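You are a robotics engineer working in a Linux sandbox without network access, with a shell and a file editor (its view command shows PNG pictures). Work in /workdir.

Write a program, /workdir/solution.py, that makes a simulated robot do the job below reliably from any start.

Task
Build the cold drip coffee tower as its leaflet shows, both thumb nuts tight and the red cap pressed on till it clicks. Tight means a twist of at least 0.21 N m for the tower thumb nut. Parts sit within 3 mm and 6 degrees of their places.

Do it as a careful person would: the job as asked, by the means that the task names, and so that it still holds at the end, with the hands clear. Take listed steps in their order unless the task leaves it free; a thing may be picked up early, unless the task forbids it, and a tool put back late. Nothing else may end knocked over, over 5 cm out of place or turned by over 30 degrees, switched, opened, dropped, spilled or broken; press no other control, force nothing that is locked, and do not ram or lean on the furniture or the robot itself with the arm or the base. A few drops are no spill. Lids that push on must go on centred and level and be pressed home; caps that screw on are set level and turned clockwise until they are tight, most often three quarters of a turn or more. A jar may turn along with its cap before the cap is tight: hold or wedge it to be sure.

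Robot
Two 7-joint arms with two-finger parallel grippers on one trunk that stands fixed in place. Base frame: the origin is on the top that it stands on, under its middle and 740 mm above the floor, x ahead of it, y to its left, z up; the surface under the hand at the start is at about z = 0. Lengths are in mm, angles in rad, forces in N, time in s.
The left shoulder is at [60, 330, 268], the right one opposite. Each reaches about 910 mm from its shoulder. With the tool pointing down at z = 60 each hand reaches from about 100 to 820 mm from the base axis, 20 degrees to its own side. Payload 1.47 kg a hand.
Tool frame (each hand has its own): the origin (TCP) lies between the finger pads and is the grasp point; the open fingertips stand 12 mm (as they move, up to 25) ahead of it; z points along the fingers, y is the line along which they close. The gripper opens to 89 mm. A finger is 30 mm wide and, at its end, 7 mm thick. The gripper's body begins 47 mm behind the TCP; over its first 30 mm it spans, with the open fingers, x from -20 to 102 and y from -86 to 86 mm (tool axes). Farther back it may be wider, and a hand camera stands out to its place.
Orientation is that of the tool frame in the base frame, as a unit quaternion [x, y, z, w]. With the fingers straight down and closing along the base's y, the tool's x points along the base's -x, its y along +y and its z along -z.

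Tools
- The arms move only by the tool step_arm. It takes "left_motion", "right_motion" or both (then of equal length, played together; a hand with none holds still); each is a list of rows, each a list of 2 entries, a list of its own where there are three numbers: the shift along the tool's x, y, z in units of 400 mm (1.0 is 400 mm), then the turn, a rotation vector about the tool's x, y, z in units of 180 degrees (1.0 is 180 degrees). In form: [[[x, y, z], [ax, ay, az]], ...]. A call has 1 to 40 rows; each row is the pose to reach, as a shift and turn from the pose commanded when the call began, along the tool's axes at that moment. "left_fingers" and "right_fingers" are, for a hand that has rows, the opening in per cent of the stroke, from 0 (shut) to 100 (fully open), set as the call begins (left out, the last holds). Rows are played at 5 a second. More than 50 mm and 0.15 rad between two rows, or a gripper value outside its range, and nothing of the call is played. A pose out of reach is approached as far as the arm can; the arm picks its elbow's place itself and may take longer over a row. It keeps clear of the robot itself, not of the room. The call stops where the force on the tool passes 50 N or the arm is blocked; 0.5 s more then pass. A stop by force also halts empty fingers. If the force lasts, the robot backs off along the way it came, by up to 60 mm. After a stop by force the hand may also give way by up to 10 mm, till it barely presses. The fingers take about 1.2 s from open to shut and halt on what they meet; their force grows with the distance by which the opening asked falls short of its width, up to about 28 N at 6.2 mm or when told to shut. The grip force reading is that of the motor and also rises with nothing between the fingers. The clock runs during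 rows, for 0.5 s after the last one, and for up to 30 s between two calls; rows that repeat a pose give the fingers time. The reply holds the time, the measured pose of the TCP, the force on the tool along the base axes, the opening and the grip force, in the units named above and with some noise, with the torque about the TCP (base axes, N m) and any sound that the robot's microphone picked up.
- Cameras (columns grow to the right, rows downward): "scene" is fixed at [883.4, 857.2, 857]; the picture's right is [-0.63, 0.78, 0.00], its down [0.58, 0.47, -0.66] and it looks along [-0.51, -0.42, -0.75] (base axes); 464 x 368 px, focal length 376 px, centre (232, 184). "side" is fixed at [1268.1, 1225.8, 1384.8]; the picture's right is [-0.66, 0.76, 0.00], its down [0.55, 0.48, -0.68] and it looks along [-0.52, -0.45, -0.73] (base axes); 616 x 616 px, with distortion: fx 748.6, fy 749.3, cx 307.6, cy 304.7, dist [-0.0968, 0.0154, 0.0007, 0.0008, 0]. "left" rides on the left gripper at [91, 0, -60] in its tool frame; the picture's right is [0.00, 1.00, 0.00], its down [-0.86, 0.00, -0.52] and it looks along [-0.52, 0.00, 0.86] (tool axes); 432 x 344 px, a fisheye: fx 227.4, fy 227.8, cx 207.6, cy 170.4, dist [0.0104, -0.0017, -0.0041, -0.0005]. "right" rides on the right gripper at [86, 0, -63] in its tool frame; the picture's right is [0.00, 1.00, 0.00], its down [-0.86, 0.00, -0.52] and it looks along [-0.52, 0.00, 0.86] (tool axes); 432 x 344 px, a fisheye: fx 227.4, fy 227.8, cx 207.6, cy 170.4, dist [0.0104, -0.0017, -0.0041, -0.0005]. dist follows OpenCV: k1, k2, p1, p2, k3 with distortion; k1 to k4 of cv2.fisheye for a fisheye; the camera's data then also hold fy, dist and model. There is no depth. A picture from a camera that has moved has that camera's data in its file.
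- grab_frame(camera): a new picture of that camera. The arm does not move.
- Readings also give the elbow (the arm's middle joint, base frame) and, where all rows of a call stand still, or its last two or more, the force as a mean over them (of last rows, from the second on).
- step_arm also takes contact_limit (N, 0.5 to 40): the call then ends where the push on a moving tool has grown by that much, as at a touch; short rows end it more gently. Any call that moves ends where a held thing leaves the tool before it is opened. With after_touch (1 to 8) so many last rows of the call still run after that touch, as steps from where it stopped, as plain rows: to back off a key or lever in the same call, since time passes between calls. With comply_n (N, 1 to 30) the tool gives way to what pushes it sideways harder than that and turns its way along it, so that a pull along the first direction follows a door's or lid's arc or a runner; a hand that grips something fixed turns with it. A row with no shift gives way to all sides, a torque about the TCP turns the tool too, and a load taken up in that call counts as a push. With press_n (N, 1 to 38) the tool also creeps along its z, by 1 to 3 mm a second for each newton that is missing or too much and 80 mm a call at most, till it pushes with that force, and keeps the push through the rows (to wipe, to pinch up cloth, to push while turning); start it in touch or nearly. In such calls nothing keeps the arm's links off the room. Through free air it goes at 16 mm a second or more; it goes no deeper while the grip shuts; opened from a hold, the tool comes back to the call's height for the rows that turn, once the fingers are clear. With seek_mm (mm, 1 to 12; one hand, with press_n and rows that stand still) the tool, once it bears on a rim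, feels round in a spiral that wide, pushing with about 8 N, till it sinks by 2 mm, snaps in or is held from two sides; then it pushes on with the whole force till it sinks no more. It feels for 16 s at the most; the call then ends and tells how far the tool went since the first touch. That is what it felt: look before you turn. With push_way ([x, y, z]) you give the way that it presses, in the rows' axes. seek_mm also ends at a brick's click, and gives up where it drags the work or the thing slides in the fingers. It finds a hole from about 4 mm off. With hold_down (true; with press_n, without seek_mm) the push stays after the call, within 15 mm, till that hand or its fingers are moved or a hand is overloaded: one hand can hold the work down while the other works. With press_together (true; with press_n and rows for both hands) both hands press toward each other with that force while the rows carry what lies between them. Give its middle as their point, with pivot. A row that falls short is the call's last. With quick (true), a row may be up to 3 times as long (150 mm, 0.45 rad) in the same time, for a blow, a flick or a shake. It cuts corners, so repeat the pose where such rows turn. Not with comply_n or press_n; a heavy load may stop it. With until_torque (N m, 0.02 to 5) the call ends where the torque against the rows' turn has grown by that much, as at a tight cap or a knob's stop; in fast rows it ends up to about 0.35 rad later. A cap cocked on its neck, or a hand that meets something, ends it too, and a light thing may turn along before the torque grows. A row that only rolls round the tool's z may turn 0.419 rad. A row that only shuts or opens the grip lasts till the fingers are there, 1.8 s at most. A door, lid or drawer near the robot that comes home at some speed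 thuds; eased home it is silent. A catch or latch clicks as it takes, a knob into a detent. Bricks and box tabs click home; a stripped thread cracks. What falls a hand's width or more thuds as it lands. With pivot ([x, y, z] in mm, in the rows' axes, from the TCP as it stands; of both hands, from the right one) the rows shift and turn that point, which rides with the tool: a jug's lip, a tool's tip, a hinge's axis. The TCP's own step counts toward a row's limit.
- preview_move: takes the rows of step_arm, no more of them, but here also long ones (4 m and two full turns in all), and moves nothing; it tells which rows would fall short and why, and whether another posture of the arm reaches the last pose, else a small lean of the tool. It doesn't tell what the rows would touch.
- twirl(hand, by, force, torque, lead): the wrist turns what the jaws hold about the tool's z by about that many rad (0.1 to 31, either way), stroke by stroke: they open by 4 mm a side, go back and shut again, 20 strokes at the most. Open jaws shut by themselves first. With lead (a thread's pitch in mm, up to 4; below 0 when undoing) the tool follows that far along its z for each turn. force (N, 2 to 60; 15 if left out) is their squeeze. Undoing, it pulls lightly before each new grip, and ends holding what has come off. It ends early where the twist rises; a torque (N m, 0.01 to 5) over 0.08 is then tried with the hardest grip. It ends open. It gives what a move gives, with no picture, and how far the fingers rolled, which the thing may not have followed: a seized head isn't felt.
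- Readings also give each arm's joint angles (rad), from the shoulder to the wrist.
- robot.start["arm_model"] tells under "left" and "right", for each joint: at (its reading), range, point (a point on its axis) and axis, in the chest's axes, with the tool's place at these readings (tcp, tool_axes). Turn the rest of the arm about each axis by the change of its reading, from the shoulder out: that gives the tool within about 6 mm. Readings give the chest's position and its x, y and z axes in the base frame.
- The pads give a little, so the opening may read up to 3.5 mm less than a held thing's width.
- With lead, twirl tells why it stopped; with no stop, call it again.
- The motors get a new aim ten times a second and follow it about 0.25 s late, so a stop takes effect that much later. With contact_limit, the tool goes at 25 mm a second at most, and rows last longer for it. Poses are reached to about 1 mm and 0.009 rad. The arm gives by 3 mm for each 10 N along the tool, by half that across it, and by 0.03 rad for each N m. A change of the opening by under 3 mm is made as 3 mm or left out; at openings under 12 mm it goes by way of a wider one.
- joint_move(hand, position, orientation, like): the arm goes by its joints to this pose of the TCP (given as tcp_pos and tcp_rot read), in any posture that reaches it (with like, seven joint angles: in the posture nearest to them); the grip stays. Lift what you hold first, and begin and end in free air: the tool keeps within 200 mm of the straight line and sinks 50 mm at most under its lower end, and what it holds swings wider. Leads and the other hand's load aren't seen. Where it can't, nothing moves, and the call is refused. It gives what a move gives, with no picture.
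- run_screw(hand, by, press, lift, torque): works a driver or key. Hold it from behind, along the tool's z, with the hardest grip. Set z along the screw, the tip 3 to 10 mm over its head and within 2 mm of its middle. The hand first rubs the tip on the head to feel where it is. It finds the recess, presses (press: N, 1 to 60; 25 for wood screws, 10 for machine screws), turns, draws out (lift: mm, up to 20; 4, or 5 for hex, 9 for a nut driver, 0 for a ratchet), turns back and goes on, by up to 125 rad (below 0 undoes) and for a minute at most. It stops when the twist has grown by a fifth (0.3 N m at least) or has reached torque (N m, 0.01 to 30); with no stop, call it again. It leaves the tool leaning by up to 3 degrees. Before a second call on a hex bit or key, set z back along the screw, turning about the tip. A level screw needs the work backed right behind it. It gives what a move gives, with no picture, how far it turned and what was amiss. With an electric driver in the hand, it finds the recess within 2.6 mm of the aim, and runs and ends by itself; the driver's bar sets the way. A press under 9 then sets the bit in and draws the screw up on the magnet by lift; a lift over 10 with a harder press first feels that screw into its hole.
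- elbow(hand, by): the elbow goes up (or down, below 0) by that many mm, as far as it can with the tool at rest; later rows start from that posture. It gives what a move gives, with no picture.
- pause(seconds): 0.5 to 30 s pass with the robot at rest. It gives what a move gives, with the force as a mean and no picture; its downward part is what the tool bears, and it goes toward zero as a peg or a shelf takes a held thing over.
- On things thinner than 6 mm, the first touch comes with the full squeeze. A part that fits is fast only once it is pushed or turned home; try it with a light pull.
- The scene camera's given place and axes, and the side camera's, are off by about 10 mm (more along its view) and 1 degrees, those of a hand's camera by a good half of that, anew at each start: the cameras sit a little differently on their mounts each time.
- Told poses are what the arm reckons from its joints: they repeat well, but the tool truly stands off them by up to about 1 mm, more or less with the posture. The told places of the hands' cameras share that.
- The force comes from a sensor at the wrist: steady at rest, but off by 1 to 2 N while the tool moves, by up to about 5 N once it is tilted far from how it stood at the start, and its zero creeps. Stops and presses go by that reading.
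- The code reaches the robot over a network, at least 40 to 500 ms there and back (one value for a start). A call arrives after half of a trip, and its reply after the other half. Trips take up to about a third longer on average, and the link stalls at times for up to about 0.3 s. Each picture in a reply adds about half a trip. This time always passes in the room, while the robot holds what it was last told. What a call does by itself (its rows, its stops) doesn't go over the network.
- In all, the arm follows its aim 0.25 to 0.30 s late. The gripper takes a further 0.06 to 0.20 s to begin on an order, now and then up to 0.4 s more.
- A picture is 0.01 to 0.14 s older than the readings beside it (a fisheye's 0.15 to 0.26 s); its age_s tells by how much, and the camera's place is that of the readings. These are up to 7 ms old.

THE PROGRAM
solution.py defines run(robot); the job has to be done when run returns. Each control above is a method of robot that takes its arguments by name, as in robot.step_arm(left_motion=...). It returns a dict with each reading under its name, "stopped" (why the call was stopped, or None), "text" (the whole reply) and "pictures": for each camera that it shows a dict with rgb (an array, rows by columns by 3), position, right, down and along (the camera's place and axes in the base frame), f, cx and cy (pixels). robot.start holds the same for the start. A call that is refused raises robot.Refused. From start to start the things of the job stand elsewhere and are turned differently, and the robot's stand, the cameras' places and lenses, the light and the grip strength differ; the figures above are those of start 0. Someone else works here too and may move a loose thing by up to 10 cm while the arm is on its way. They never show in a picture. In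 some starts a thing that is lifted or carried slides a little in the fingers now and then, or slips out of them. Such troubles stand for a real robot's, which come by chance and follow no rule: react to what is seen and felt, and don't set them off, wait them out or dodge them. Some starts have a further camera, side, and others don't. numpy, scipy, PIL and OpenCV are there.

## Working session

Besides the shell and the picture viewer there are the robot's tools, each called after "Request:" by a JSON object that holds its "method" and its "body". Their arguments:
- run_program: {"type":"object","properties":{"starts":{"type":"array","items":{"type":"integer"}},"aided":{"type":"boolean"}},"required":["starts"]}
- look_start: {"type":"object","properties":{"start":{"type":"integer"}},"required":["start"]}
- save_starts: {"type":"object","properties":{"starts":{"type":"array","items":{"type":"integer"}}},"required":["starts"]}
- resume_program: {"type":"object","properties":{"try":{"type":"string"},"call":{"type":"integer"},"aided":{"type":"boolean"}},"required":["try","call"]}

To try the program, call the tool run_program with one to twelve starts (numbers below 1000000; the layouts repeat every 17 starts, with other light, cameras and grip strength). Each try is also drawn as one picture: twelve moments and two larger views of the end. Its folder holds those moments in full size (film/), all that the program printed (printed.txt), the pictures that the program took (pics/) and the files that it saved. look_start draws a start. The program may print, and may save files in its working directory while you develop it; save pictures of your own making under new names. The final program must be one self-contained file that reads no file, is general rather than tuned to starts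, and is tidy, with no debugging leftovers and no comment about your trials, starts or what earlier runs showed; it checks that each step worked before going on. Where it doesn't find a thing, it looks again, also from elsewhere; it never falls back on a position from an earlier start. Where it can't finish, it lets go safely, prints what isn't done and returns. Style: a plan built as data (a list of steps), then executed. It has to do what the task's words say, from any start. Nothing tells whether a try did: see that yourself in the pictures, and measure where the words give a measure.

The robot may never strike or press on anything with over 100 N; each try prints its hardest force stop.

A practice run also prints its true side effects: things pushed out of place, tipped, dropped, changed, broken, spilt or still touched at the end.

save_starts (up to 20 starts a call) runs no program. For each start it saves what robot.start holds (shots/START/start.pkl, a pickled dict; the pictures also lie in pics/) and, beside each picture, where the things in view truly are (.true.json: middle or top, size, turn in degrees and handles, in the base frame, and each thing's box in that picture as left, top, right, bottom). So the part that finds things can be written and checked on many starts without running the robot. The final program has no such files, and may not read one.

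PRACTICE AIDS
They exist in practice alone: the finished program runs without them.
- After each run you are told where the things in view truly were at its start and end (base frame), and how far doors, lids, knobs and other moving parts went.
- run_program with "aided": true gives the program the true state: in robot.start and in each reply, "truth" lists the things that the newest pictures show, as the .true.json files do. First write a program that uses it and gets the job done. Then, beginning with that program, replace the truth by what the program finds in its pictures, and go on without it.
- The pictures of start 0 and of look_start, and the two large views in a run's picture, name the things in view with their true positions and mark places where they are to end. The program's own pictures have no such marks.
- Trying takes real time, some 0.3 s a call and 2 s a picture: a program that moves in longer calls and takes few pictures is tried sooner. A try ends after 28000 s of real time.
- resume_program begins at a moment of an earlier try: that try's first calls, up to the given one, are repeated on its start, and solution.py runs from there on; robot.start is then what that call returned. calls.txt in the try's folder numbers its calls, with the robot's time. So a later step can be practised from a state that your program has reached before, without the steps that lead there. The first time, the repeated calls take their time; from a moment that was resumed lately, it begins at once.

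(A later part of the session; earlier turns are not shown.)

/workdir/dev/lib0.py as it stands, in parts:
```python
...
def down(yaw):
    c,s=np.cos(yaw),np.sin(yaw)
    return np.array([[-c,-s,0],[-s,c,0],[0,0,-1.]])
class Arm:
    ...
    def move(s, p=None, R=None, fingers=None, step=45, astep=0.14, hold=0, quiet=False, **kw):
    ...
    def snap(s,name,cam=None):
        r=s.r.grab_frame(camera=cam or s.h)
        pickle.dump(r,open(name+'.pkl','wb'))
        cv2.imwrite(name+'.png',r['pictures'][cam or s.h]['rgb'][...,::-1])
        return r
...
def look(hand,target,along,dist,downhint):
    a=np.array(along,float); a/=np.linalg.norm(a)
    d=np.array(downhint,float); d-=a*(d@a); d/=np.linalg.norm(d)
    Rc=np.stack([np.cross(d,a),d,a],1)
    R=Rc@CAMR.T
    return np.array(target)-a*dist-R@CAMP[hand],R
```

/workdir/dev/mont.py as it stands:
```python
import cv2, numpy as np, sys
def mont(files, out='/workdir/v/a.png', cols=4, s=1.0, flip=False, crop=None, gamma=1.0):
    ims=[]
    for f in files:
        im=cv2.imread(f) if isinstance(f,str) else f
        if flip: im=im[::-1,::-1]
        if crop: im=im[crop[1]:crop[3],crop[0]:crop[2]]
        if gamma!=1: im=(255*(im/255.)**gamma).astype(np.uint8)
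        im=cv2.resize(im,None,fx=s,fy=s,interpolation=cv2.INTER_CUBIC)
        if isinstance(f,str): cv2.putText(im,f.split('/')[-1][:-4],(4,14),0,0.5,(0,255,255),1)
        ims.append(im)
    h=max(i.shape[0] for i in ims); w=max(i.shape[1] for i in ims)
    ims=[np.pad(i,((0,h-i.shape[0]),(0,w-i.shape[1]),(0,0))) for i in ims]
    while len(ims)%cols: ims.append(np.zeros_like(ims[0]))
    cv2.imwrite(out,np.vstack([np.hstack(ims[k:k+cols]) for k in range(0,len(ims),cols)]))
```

View /workdir/v/a.png

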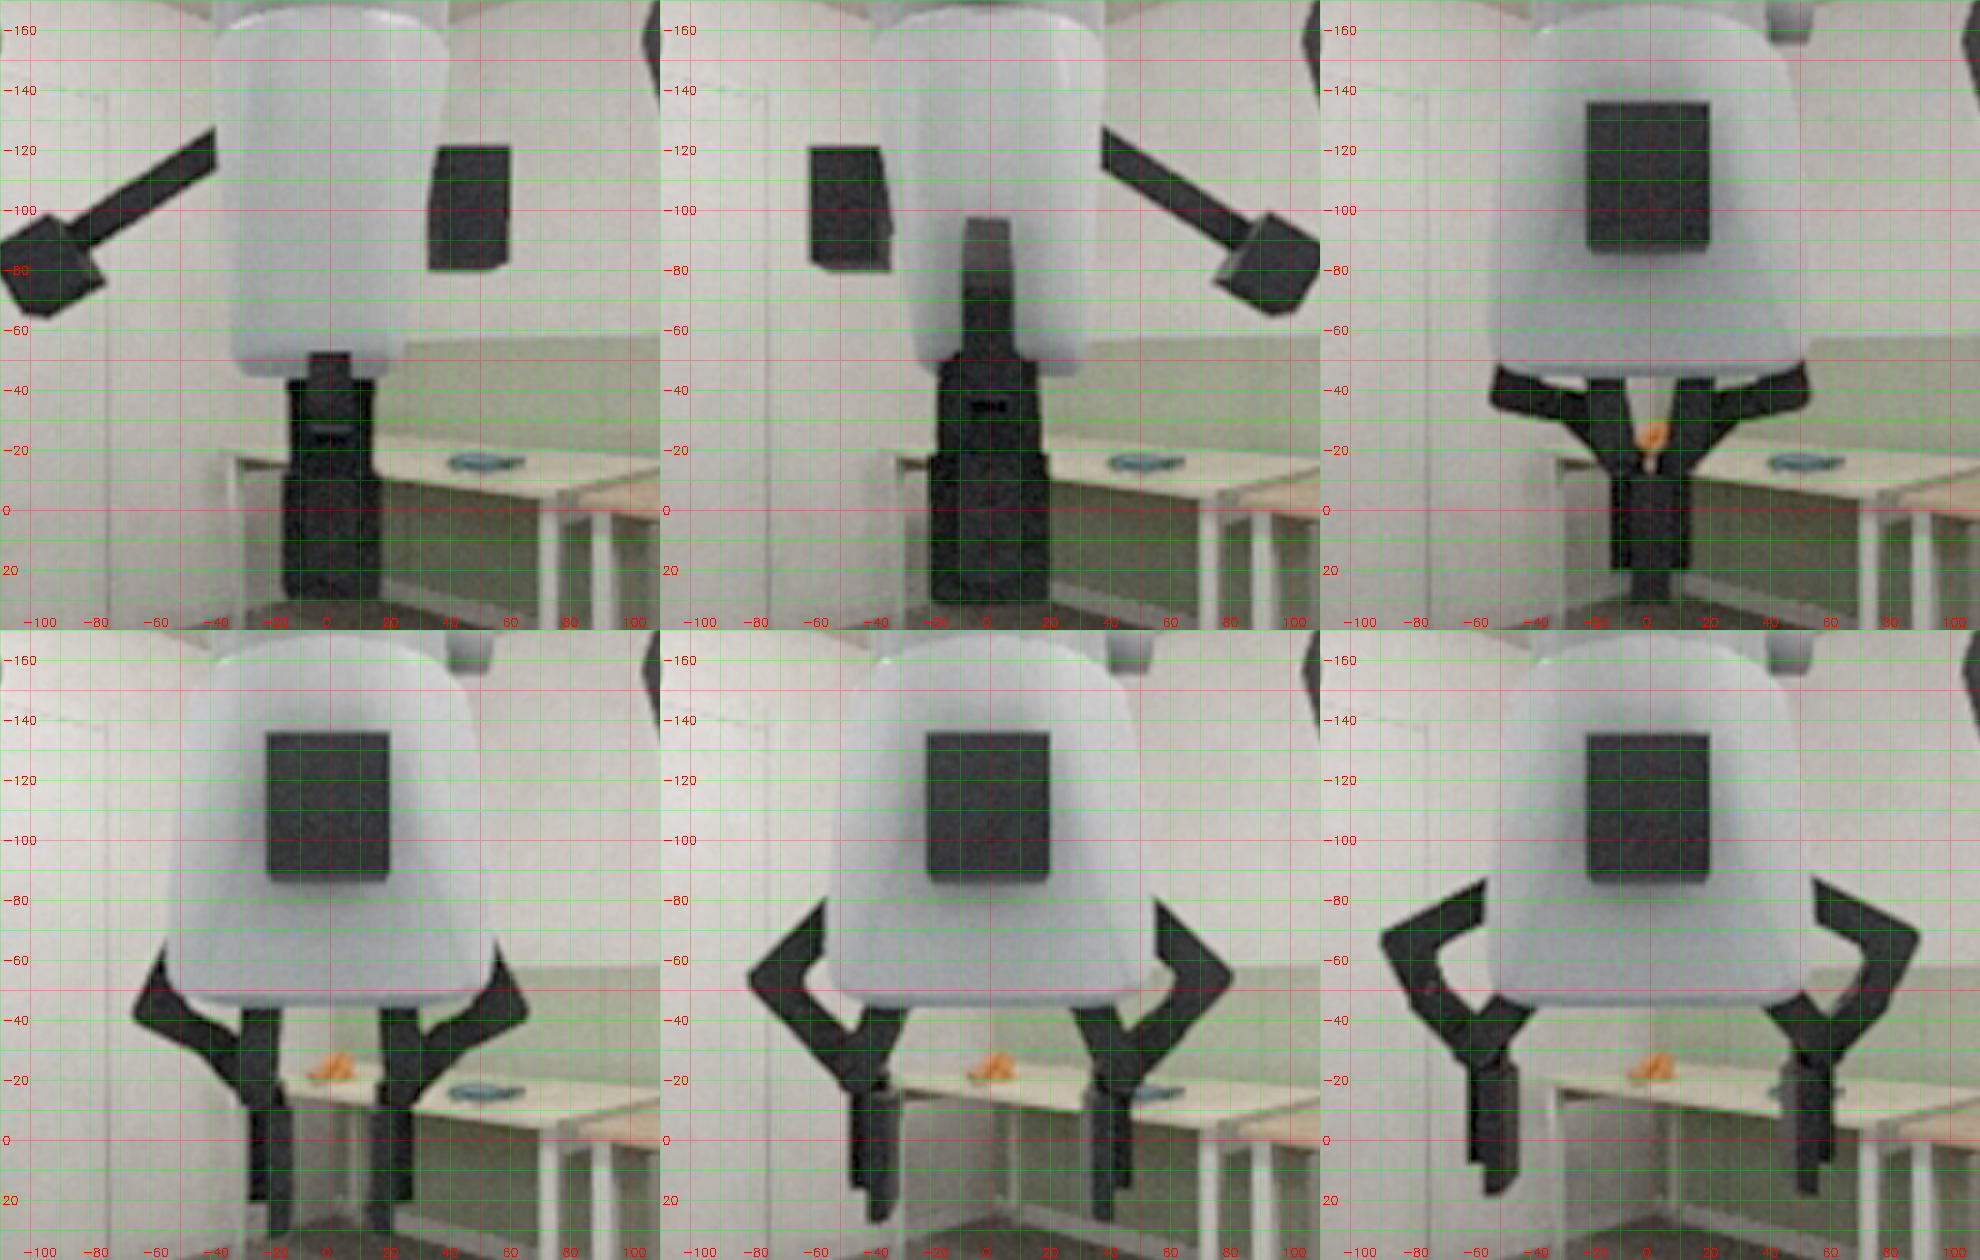

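```bash
cd /workdir; cat > dev/rec.py <<'E'
class Rec:
    """development recorder"""
    def __init__(s, robot):
        s._r=robot; s.start=robot.start; s.Refused=robot.Refused; s.log=[('start',{},robot.start)]
    def __getattr__(s,name):
        f=getattr(s._r,name)
        def g(**kw):
            r=f(**kw); s.log.append((name,kw,r)); return r
        return g
    def dump(s):
        import pickle; pickle.dump(s.log,open('log.pkl','wb'))
E
cat > dev/col0.py <<'E'
def tip(w): return 12+np.sqrt(55**2-(w/2-8.94)**2)-42.04
def hand_spheres(w):
    t=tip(w); S=[]
    for s in (-1,1):
        for x in (-12,0,12):
            for z in (t-3.5,t-9): S.append((x,s*(w/2+3.5),z,3.5))
        for x in (-9.5,0,9.5):
            for z in (t-17,t-28,t-39): S.append((x,s*(w/2+6.5),z,6.5))
        ye=np.interp(w,[0,25,62,89],[47,59,74,83]); ze=np.interp(w,[0,25,62,89],[-42,-45,-56,-68])
        for a in (0.2,0.6,1): S.append((0,s*((w/2+13)*(1-a)+ye*a),(t-45)*(1-a)+ze*a,10))
        for x in(-13,21): S.append((x,s*44,-55,8))
        S+= [(4,s*28,-71,25),(2,s*22,-100,32),(0,s*12,-130,39),(0,s*12,-155,39)]
    S+=[(4,0,-71,25),(-45,0,-92,21),(-45,0,-111,21),(94,0,-79,26),(45,0,-118,9),(58,0,-110,9),(71,0,-101,9)]
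    return np.array(S)
def obstacles(truth,skip=None):
    O=[]
    for t in truth:
        if t is skip: continue
        c=np.array(t['centre'][:2]); u=np.array([np.cos(np.radians(t['yaw'])),np.sin(np.radians(t['yaw']))]); v=np.array([-u[1],u[0]]); h=t['foot_top_z'][1]
        if 'base' in t['name']:
            O+=[(*(c+u*a+v*b),25,24) for a in (-80,-40,0,40,80) for b in (-35,0,35)]+[(*(c+u*a),12,212) for a in (-70,70)]
        elif 'shelf' in t['name']: O+=[(*c,37,h)]+[(*(c+u*a),15,h) for a in (-70,-50,50,70)]
        elif 'leaflet' in t['name']: O+=[(*(c+u*a+v*b),40,h) for a in np.linspace(-180,180,7) for b in (-60,0,60)]
        else: O.append((*c,t['size'][0]/2,h))
    O+=[(60,330,70,300),(60,-330,70,300),(0,0,90,900)]
    return np.array(O)
def clearance(p,R,w,O):
    S=hand_spheres(w); P=p+S[:,:3]@R.T
    dr=np.linalg.norm(P[:,None,:2]-O[None,:,:2],axis=2)-O[:,2]; dz=P[:,None,2]-O[:,3]
    d=np.hypot(np.maximum(dr,0),np.maximum(dz,0))+np.minimum(np.maximum(dr,dz),0)
    return (d-S[:,3:]).min()
E
cat dev/lib0.py dev/rec.py dev/col0.py - > solution.py <<'E'
def run(robot):
    robot=Rec(robot)
    try: go(robot)
    finally: robot.dump()
def go(robot):
    L=Arm(robot,'left'); Rr=Arm(robot,'right'); T=robot.start['truth']
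    yaw=[0.]
    def goto(p,y,**kw):
        p=np.array(p,float); n=int(abs(y-yaw[0])/2.4)+1; p0=L.p.copy(); y0=yaw[0]
        for k in range(1,n+1): L.move(p0+(p-p0)*k/n,down(y0+(y-y0)*k/n),**kw)
        yaw[0]=y
    p,R=look('right',[390,30,330],[1,0,0],0,[0,0,1]); Rr.move(p+[-120,-330,0],R); park=Rr.p.copy(); show=p
    seen=set()
    for t in T:
        n=t['name'].split()[-1]
        if n in seen or n=='leaflet': continue
        seen.add(n); c=np.array(t['centre']); h=t['foot_top_z'][1]; az=np.arctan2(c[1]-330,c[0]-60)
        O=obstacles(T,t); OA=obstacles(T)
        if n=='base':
            for k,y in enumerate([0,-1.2,-2.4,-3.6,-4.6]):
                d=down(y)[:,0]
                goto(np.array([c[0],c[1],270])+d*[0,-20,30,60,0][k],y,hold=2); L.snap(f'base_{k}')
            y=np.radians(t['yaw'])-np.pi/2-0.7
            goto([c[0],c[1],270],y); goto([c[0],c[1],150],y,hold=2,fingers=60); L.snap('base_low'); goto([c[0],c[1],330],y)
            continue
        w={'carafe':58,'shelf':74,'cup':52,'sieve':10,'spreader':52,'sleeve':22,'jar':58,'valve':8,'lid':58,'nut':30,'cap':22}[n]
        wo=min(88,w+24); zt=max(2,h-14); zg=zt+tip(w)
        ys=np.arange(az-3.2,az-0.2,0.1)
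        if n=='shelf': ys=np.array([y for y in np.radians(t['yaw'])+np.pi*np.arange(-3,3) if az-4<y<az+0.2])
        cl=[min(min(clearance(np.array([c[0],c[1],z]),down(y),wo,O) for z in (zg,zg+30,zg+80)),25) for y in ys]
        y=ys[int(np.argmax(np.array(cl)-0.5*abs(ys-az+2.5)))]; print(n,'yaw',y,'clear',max(cl))
        goto([c[0],c[1],330],y,fingers=100)
        d=down(y)[:,0]
        for k,(off,z) in enumerate([(-90,h+75),(-20,h+70),(30,h+55)]):
            p=np.array([c[0],c[1],z])+d*off
            while clearance(p,down(y),89,OA)<10: p[2]+=5
            if k==0: goto([p[0],p[1],330],y)
            goto(p,y,hold=2); L.snap(f'{n}_t{k}')
        goto([c[0],c[1],L.p[2]],y,fingers=wo/.888,hold=3)
        goto([c[0],c[1],zg],y,step=20,hold=1); L.move(fingers=0,hold=8); L.snap(f'{n}_g')
        goto([c[0],c[1],zg+60],y,step=20); goto([c[0],c[1],350],y); L.snap(f'{n}_h')
        goto([560,30,330+zg-h/2],-np.pi); Rr.move(show,hold=2); Rr.snap(f'{n}_s0')
        goto([560,30,330+zg+50],-np.pi,hold=2); Rr.snap(f'{n}_s1')
        Rr.move(park)
        goto([c[0],c[1],350],y); goto([c[0],c[1],zg+5],y); r=L.move([c[0],c[1],zg-5],contact_limit=3); print(r['text'])
        L.move(fingers=wo/.888,hold=4); goto([c[0],c[1],330],y)
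E
```

```text
(no output)
```

Request:
{"method": "run_program", "body": {"starts": [14], "aided": true}}

```text
start 14: the program ran to its end; ended at 515 s after 305 calls; force stops 3, the hardest at 63 N; side effects: pressed on porch wainscot with the arm or base; picture: runs/005_start14/film.png
truly, at the start (base frame, mm): drip tower base middle [286.0, 296.0, 106.0], turned 17.0 degrees; amber carafe middle [479.0, 339.0, 33.0], turned -106.0 degrees; tower shelf middle [257.0, 147.0, 6.0], turned -7.0 degrees; white filter cup middle [410.0, 98.0, 27.0], turned 175.0 degrees; stemmed sieve middle [321.0, -18.0, 32.0], turned -93.0 degrees; black drip spreader middle [350.0, -139.0, 8.0], turned 124.0 degrees; brass post sleeve middle [472.0, 595.0, 33.0], turned 78.0 degrees; brass post sleeve middle [358.0, 711.0, 33.0], turned -62.0 degrees; tower shelf middle [211.0, 601.0, 6.0], turned 88.0 degrees; clear water jar middle [514.0, 213.0, 34.0], turned -66.0 degrees; drip valve middle [281.0, 464.0, 44.0], turned 55.0 degrees; wooden jar lid middle [393.0, 631.0, 8.0], turned 138.0 degrees; tower thumb nut middle [205.0, 9.0, 8.0], turned 17.0 degrees; tower thumb nut middle [521.0, 518.0, 8.0], turned -125.0 degrees; red valve cap middle [440.0, 442.0, 8.0], turned -27.0 degrees
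truly, at the end (base frame, mm): drip tower base middle [286.0, 296.0, 106.0], turned 17.0 degrees; amber carafe middle [485.0, 339.0, 33.0], turned -104.0 degrees; tower shelf middle [257.0, 147.0, 6.0], turned -2.0 degrees; white filter cup middle [355.0, 57.0, 27.0], turned 174.0 degrees; stemmed sieve middle [322.0, -18.0, 32.0], turned -94.0 degrees; black drip spreader middle [354.0, -138.0, 8.0], turned 120.0 degrees; brass post sleeve middle [472.0, 595.0, 33.0], turned 92.0 degrees; brass post sleeve middle [358.0, 711.0, 33.0], turned -62.0 degrees; tower shelf middle [211.0, 601.0, 6.0], turned 88.0 degrees; clear water jar middle [516.0, 211.0, 34.0], turned -65.0 degrees; drip valve middle [285.0, 464.0, 44.0], turned 59.0 degrees; wooden jar lid middle [393.0, 631.0, 8.0], turned 134.0 degrees; tower thumb nut middle [205.0, 8.0, 8.0], turned 15.0 degrees; tower thumb nut middle [521.0, 518.0, 8.0], turned -125.0 degrees; red valve cap middle [441.0, 441.0, 8.0], turned -27.0 degrees
 2.005, -0.728, 0.805, -1.855] stop None []
left t 501.1 to [560.    30.   406.92] err [ 1.   -0.5   0.08] aerr [ 0.  0. -2.] F [0.0, -0.1, -0.1] open 21.4 28.0 q [0.157, 0.663, 0.901, 0.737, -0.538, 1.906, 0.747] stop None []
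right t 503.9 to [ 389.4 -234.9  340.7] err [-0.8  1.8 -1.6] aerr [ 1.82 -1.88  0.71] F [-0.7, -0.4, 0.8] open 81.1 0.3 q [0.562, -1.059, -0.127, 2.796, -0.604, 0.75, -2.344] stop None []
left t 506.8 to [440. 442. 350.] err [1.  0.5 0.7] aerr [ 4.47  4.47 -1.81] F [0.0, -0.1, -0.5] open 21.4 28.2 q [-0.967, -0.33, 0.564, 1.963, 0.171, 1.463, 0.482] stop None []
left t 509.3 to [440.   442.    31.92] err [ 1.1  -0.9   0.28] aerr [ 1.79  0.89 -1.81] F [-0.1, -0.1, -0.2] open 21.4 27.5 q [-0.96, 0.197, 0.648, 2.512, -0.262, 0.485, 0.836] stop None []
left t 510.6 to [440.   442.    21.92] err [ 1.5  -0.3   5.68] aerr [ 1.79  0.89 -1.81] F [-0.1, -0.1, 0.0] open 21.4 27.8 q [-0.948, 0.215, 0.63, 2.51, -0.286, 0.473, 0.853] stop stopped in row 1 (left hand): the force on the tool changed by as much as was asked; the commanded pose now lies on the row's line, as far along as the tool got []
time_s: 510.6
left_tcp_pos: [441.5, 441.7, 27.6]
left_tcp_rot: [0.895, 0.447, 0.0, -0.001]
left_contact_force: [-0.1, -0.1, 0.0]
left_moment: [0.02, -0.01, 0.02]
left_opening: 21.4
left_gripper_force: 27.8
left_joint angles: [-0.948, 0.215, 0.63, 2.51, -0.286, 0.473, 0.853]
left_elbow: [146.3, 397.0, 545.1]
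right_tcp_pos: [388.9, -232.9, 339.3]
right_tcp_rot: [0.014, 0.926, 0.02, 0.377]
right_contact_force: [-0.8, -0.4, 0.6]
right_moment: [0.04, 0.0, 0.07]
right_opening: 81.1
right_gripper_force: 0.1
right_joint angles: [0.562, -1.058, -0.124, 2.794, -0.604, 0.752, -2.342]
right_elbow: [-131.0, -457.9, 457.0]
left joints allow a turn about the tool's z of: [4.538, -2.269]
chest position: [-0.0, -0.0, 267.8]
chest axes: [[1.0, 0.0, 0.0], [0.0, 1.0, 0.0], [0.0, 0.0, 1.0]]
hardest press of base, trunk or arm so far: 145 N
stops so far: 8, the hardest at 63 N
stopped in row 1 (left hand): the force on the tool changed by as much as was asked; the commanded pose now lies on the row's line, as far along as the tool got
left t 513.0 to [441.5 441.7  27.6] err [0. 0. 0.] aerr [0. 0. 0.] F [-0.2, -0.2, 0.1] open 45.6 0.2 q [-0.948, 0.215, 0.628, 2.51, -0.286, 0.473, 0.853] stop None []
left t 515.1 to [440. 442. 330.] err [-0.4  0.3 -0.2] aerr [ 2.68 -0.89 -3.6 ] F [0.1, 0.5, 0.0] open 45.6 0.1 q [-0.977, -0.349, 0.578, 2.037, 0.188, 1.401, 0.464] stop None []
```

```bash
cd /workdir; grep -E "^(left|right) t|yaw" runs/005_start14/printed.txt | grep -vE "stop None" | cut -c1-330; echo; grep -E "^right t" runs/005_start14/printed.txt | cut -c1-260; grep -n "hardest press" runs/005_start14/printed.txt | head -20
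```

```text
right t 4.0 to [ 368.39 -300.    371.04] err [ 21.01  65.1  -30.34] aerr [  0.   228.18   0.  ] F [-0.5, -0.5, 0.5] open 88.9 0.0 q [0.459, -1.059, -0.04, 2.812, -0.532, 0.705, -2.428] stop stopped in row 8 (right hand): the arm was blocked (upper arm on something outside); the commanded pose is now the measured one []
carafe yaw -2.4785235889051314 clear 25
left t 66.6 to [479.   339.    68.17] err [6.3  0.5  6.13] aerr [  7.81 -22.7   -5.02] F [-0.6, -0.2, 7.2] open 49.1 27.0 q [-0.073, 0.103, 0.052, 2.423, -0.023, 0.592, 0.654] stop stopped in row 1 (left hand): the force on the tool changed by as much as was asked; the commanded pose now lies on the row's line, as far along as t
shelf yaw -3.263765701229396 clear 21.225147964550573
left t 77.0 to [167.67 157.97 330.  ] err [16.33 -1.27 -2.9 ] aerr [-7.99  0.49  6.07] F [-0.2, 0.2, 0.1] open 88.9 0.1 q [0.436, -0.99, 0.278, 2.461, 0.239, 1.648, 0.492] stop stopped in row 2 (left hand): the arm was blocked (upper arm on something outside); the commanded pose is now the measured one []
left t 79.4 to [167.67 157.97  87.  ] err [ 13.93  -1.27 190.6 ] aerr [-3.02 16.22  8.07] F [-0.2, 0.2, 0.0] open 88.9 0.1 q [0.515, -1.012, 0.271, 2.615, 0.243, 1.532, 0.536] stop stopped in row 3 (left hand): the arm was blocked (upper arm on something outside); the commanded pose is now the measured one []
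left t 111.7 to [257.   147.    14.26] err [ 0.5  -0.6   5.34] aerr [0.   0.   0.08] F [-0.4, 0.2, -0.3] open 73.7 26.3 q [0.302, -0.162, 0.517, 2.953, 0.243, 0.339, 0.463] stop stopped in row 1 (left hand): the force on the tool changed by as much as was asked; the commanded pose now lies on the row's line, as far along as the 
cup yaw -3.085360601768771 clear 25
sieve yaw -3.427295218001615 clear 25
left t 197.0 to [321.   -18.    69.82] err [ -0.7   -0.2  -11.32] aerr [-3.12 -7.63 -3.18] F [-0.6, -0.1, 0.5] open 11.7 27.6 q [0.099, 0.26, 0.817, 2.37, -0.34, 0.609, 0.892] stop stopped in row 1 (left hand): the force on the tool changed by as much as was asked; the commanded pose now lies on the row's line, as far along as t
spreader yaw -3.5170028183592317 clear 25
left t 202.8 to [ 350. -139.  330.] err [ 6.4 19.6 -3.5] aerr [-35.64  -5.44   7.29] F [-0.7, 2.0, 0.3] open 88.9 0.0 q [0.159, 0.286, 0.976, 1.543, -0.23, 1.403, 0.778] stop stopped in row 3 (right hand): the force on the tool passed its limit at 63 N (the readings are from after the stop) (hand on the other arm); the commanded
right t 229.8 to [ 389.4 -234.9  340.7] err [ -0.7 -33.8  -8.5] aerr [ 47.74  26.   -10.23] F [-0.5, -0.1, 0.9] open 81.1 0.0 q [0.461, -1.131, -0.175, 2.848, -0.553, 0.723, -2.499] stop stopped in row 7 (right hand): the arm was blocked (upper arm on something outside); the commanded pose is now the measured one []
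left t 233.6 to [ 350.   -139.     29.25] err [-2.2   2.8  -6.25] aerr [ 5.52 -3.08  7.29] F [-0.3, -0.5, 1.8] open 51.1 27.7 q [0.175, 0.876, 0.983, 1.854, -0.915, 0.948, 1.22] stop stopped in row 4 (left hand): the force on the tool passed its limit at 52 N (the readings are from after the stop); the commanded pose is now the 
left t 234.7 to [ 350.   -139.     19.25] err [-1.6   2.9   3.75] aerr [-4.3  -1.23 -0.01] F [-0.2, 0.3, 0.9] open 51.1 27.6 q [0.173, 0.874, 0.981, 1.857, -0.915, 0.941, 1.22] stop stopped in row 1 (left hand): the force on the tool changed by as much as was asked; the commanded pose now lies on the row's line, as far along as 
sleeve yaw -1.9284172116958858 clear 25
left t 282.4 to [472.   595.    71.92] err [  0.9    0.6  -21.92] aerr [ 2.28 -3.28 -3.35] F [-0.3, -0.4, 1.0] open 20.3 26.5 q [-1.751, 1.035, 1.354, 2.068, -1.169, 1.15, 1.381] stop stopped in row 1 (left hand): the force on the tool changed by as much as was asked; the commanded pose now lies on the row's line, as far along a
jar yaw -2.75222116453122 clear 25
left t 323.9 to [514.   213.    70.17] err [  3.6   -1.   -12.77] aerr [ -0.03 -10.2    1.11] F [-0.2, -0.1, -0.7] open 58.1 26.5 q [-0.853, 0.642, 1.152, 2.183, -0.827, 0.843, 1.22] stop stopped in row 1 (left hand): the force on the tool changed by as much as was asked; the commanded pose now lies on the row's line, as far alo
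valve yaw -1.954935543089197 clear 25
left t 369.4 to [281.   464.    93.74] err [  4.5    2.   -33.94] aerr [ 2.81 -7.75  1.55] F [-0.1, -0.2, -0.6] open 8.2 27.8 q [-1.035, -0.422, 0.606, 2.955, 0.442, 0.578, 0.34] stop stopped in row 1 (left hand): the force on the tool changed by as much as was asked; the commanded pose now lies on the row's line, as far along a
lid yaw -0.5650322272548296 clear 25
left t 416.9 to [393.   631.    18.17] err [-1.3   1.    4.83] aerr [-0.56 -1.92 -2.56] F [-0.2, -0.1, -0.1] open 56.6 26.1 q [-1.424, 0.394, 0.658, 2.309, -0.454, 0.56, 2.162] stop stopped in row 1 (left hand): the force on the tool changed by as much as was asked; the commanded pose now lies on the row's line, as far along as 
nut yaw -3.846518453404305 clear 25
left t 430.2 to [136.45  67.32 330.  ] err [ 42.85 -30.22   0.6 ] aerr [-9.88  7.89 13.36] F [-0.2, -0.2, 0.3] open 88.9 0.1 q [-0.026, -0.911, 0.742, 2.213, 0.579, 1.674, -0.141] stop stopped in row 2 (left hand): the arm was blocked (upper arm on something outside); the commanded pose is now the measured one []
left t 437.1 to [189.77  21.96  85.  ] err [  7.53  -2.26 -72.8 ] aerr [ 6.51  6.13 13.36] F [-2.5, 1.2, 5.7] open 89.3 0.4 q [-0.49, -0.585, 1.798, 2.627, 1.058, 0.674, -0.293] stop stopped in row 16 (left hand): the force on the tool passed its limit at 50 N (the readings are from after the stop); the commanded pose is now the
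left t 465.8 to [205.     9.    21.63] err [-0.6  -1.9   3.57] aerr [-1.19  2.57 -1.85] F [-0.3, 0.2, -0.6] open 29.6 27.3 q [-0.492, -0.572, 1.763, 2.592, 0.99, 0.693, -0.267] stop stopped in row 1 (left hand): the force on the tool changed by as much as was asked; the commanded pose now lies on the row's line, as far along as 
cap yaw -2.213378757774547 clear 25
left t 510.6 to [440.   442.    21.92] err [ 1.5  -0.3   5.68] aerr [ 1.79  0.89 -1.81] F [-0.1, -0.1, 0.0] open 21.4 27.8 q [-0.948, 0.215, 0.63, 2.51, -0.286, 0.473, 0.853] stop stopped in row 1 (left hand): the force on the tool changed by as much as was asked; the commanded pose now lies on the row's line, as far along as th

right t 4.0 to [ 368.39 -300.    371.04] err [ 21.01  65.1  -30.34] aerr [  0.   228.18   0.  ] F [-0.5, -0.5, 0.5] open 88.9 0.0 q [0.459, -1.059, -0.04, 2.812, -0.532, 0.705, -2.428] stop stopped in row 8 (right hand): the arm was blocked (upper arm on somet
right t 55.5 to [488.39  30.   371.04] err [0.01 0.2  0.26] aerr [0.   2.62 0.  ] F [-0.5, -0.4, 0.4] open 88.9 0.1 q [0.346, -0.115, 0.503, 2.0, -0.747, 0.817, -1.873] stop None []
right t 59.9 to [ 389.4 -234.9  340.7] err [ 0.2 -0.1 -0.8] aerr [ 1.84 -0.    0.78] F [-0.4, -0.1, 0.3] open 88.9 0.1 q [0.456, -1.059, -0.037, 2.813, -0.527, 0.7, -2.433] stop None []
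right t 100.4 to [488.39  30.   371.04] err [0.61 0.5  0.06] aerr [1.84 2.62 0.78] F [-0.4, -0.4, 0.7] open 88.9 0.0 q [0.339, -0.115, 0.508, 2.0, -0.747, 0.817, -1.874] stop None []
right t 105.0 to [ 389.4 -234.9  340.7] err [ 0.6  0.5 -0.6] aerr [ 1.84 -0.    0.78] F [-0.4, -0.1, 0.6] open 88.9 0.1 q [0.456, -1.056, -0.038, 2.812, -0.529, 0.698, -2.429] stop None []
right t 143.3 to [488.39  30.   371.04] err [ 1.61  1.2  -0.74] aerr [0.   2.62 0.  ] F [-0.5, -0.1, 0.5] open 88.9 0.1 q [0.339, -0.11, 0.508, 1.997, -0.75, 0.815, -1.871] stop None []
right t 148.6 to [ 389.4 -234.9  340.7] err [1.4 0.6 0.6] aerr [0. 0. 0.] F [-0.9, -0.1, 0.9] open 88.9 0.0 q [0.447, -1.051, -0.03, 2.808, -0.518, 0.696, -2.436] stop None []
right t 186.9 to [488.39  30.   371.04] err [ 1.01  1.   -0.04] aerr [1.84 2.62 0.78] F [-0.7, -0.1, 0.8] open 88.9 0.1 q [0.326, -0.112, 0.52, 1.997, -0.747, 0.815, -1.874] stop None []
right t 191.4 to [ 389.4 -234.9  340.7] err [ 0.7  0.5 -1.1] aerr [ 2.91 -0.    3.4 ] F [-0.8, 0.0, 0.8] open 88.9 0.1 q [0.471, -1.056, -0.049, 2.812, -0.548, 0.703, -2.416] stop None []
right t 224.4 to [488.39  30.   371.04] err [ -4.49 -51.9   -1.54] aerr [ 40.38  21.54 -13.35] F [-0.6, -0.2, 0.9] open 81.1 0.0 q [0.414, -0.265, 0.33, 2.164, -0.642, 0.716, -1.97] stop None []
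right t 229.8 to [ 389.4 -234.9  340.7] err [ -0.7 -33.8  -8.5] aerr [ 47.74  26.   -10.23] F [-0.5, -0.1, 0.9] open 81.1 0.0 q [0.461, -1.131, -0.175, 2.848, -0.553, 0.723, -2.499] stop stopped in row 7 (right hand): the arm was blocked (upper arm on somethin
right t 270.1 to [488.39  30.   371.04] err [-0.09  0.8  -1.04] aerr [0. 0. 0.] F [-0.4, -0.2, 0.9] open 81.1 0.1 q [0.426, -0.117, 0.412, 2.005, -0.71, 0.796, -1.869] stop None []
right t 275.3 to [ 389.4 -234.9  340.7] err [ 0.8  0.9 -0.2] aerr [-1.1   0.07 -2.61] F [-0.8, -0.1, 0.8] open 81.1 0.2 q [0.515, -1.051, -0.096, 2.793, -0.552, 0.731, -2.388] stop None []
right t 313.4 to [488.39  30.   371.04] err [ 0.71  0.5  -0.44] aerr [0. 0. 0.] F [-0.7, -0.5, 0.8] open 81.1 0.0 q [0.456, -0.113, 0.382, 2.002, -0.716, 0.799, -1.869] stop None []
right t 318.0 to [ 389.4 -234.9  340.7] err [-1.   0.3 -1.8] aerr [ 2.92 -1.95  3.32] F [-0.9, 0.0, 0.6] open 81.1 0.1 q [0.531, -1.063, -0.11, 2.801, -0.569, 0.735, -2.377] stop None []
right t 357.1 to [488.39  30.   371.04] err [-0.19  0.9  -1.44] aerr [-0.75 -0.04  1.85] F [-0.7, -0.5, 0.9] open 81.1 0.1 q [0.478, -0.113, 0.363, 2.005, -0.719, 0.799, -1.862] stop None []
right t 361.9 to [ 389.4 -234.9  340.7] err [ 0.   1.1 -0.6] aerr [0. 0. 0.] F [-0.7, -0.1, 1.0] open 81.1 0.1 q [0.539, -1.056, -0.112, 2.793, -0.579, 0.744, -2.365] stop None []
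right t 403.1 to [488.39  30.   371.04] err [ 0.51  1.1  -1.14] aerr [0. 0. 0.] F [-0.6, -0.6, 0.8] open 81.1 0.0 q [0.497, -0.112, 0.346, 2.002, -0.723, 0.803, -1.862] stop None []
right t 407.4 to [ 389.4 -234.9  340.7] err [ 0.3  1.3 -1.7] aerr [ 1.1  -0.07  2.61] F [-0.7, 0.0, 1.0] open 81.1 0.0 q [0.548, -1.056, -0.122, 2.798, -0.592, 0.738, -2.358] stop None []
right t 454.9 to [488.39  30.   371.04] err [ 0.81  1.7  -0.64] aerr [0. 0. 0.] F [-0.8, -0.5, 0.6] open 81.1 0.1 q [0.511, -0.108, 0.333, 2.0, -0.724, 0.805, -1.861] stop None []
right t 459.3 to [ 389.4 -234.9  340.7] err [ 0.   1.8 -1.4] aerr [ 2.92 -1.95  3.32] F [-0.5, -0.2, 0.8] open 81.1 0.0 q [0.555, -1.058, -0.126, 2.794, -0.597, 0.744, -2.351] stop None []
right t 499.2 to [488.39  30.   371.04] err [-0.99  1.7  -1.34] aerr [0. 0. 0.] F [-0.6, -0.6, 0.6] open 81.1 0.0 q [0.522, -0.112, 0.325, 2.005, -0.728, 0.805, -1.855] stop None []
right t 503.9 to [ 389.4 -234.9  340.7] err [-0.8  1.8 -1.6] aerr [ 1.82 -1.88  0.71] F [-0.7, -0.4, 0.8] open 81.1 0.3 q [0.562, -1.059, -0.127, 2.796, -0.604, 0.75, -2.344] stop None []
49:hardest press of base, trunk or arm so far: 145 N
92:hardest press of base, trunk or arm so far: 145 N
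135:hardest press of base, trunk or arm so far: 145 N
177:hardest press of base, trunk or arm so far: 145 N
221:hardest press of base, trunk or arm so far: 145 N
264:hardest press of base, trunk or arm so far: 145 N
307:hardest press of base, trunk or arm so far: 145 N
350:hardest press of base, trunk or arm so far: 145 N
395:hardest press of base, trunk or arm so far: 145 N
439:hardest press of base, trunk or arm so far: 145 N
482:hardest press of base, trunk or arm so far: 145 N
```

View /workdir/runs/005_start14/film.png

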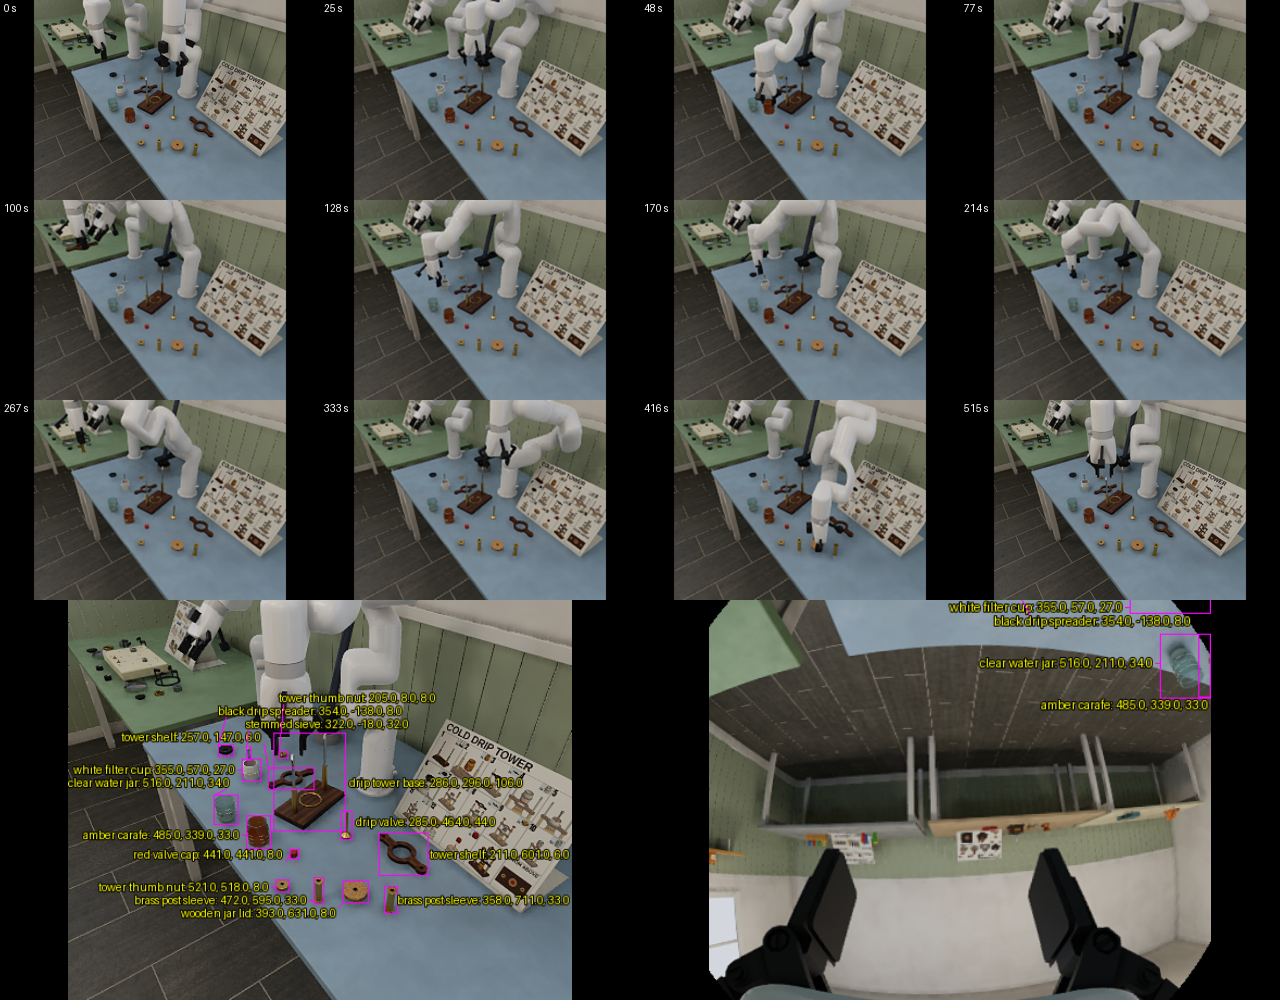

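```bash
cd /workdir; python3 - <<'E'
import sys,glob; sys.path.insert(0,'/workdir/dev')
from mont import mont
d='/workdir/runs/005_start14/'
N='carafe shelf cup sieve spreader sleeve jar valve lid nut cap'.split()
mont([d+f'{n}_{k}.png' for n in N[:4] for k in ('t0','t1','t2','g','h')],cols=5,s=0.92,out='/workdir/v/a.png')
mont([d+f'{n}_{k}.png' for n in N[4:8] for k in ('t0','t1','t2','g','h')],cols=5,s=0.92,out='/workdir/v/b.png')
mont([d+f'{n}_{k}.png' for n in N[8:] for k in ('t0','t1','t2','g','h')]+[d+f'base_{k}.png' for k in (0,1,2,3,'low')],cols=5,s=0.92,out='/workdir/v/c.png')
E
```

```text
(no output)
```

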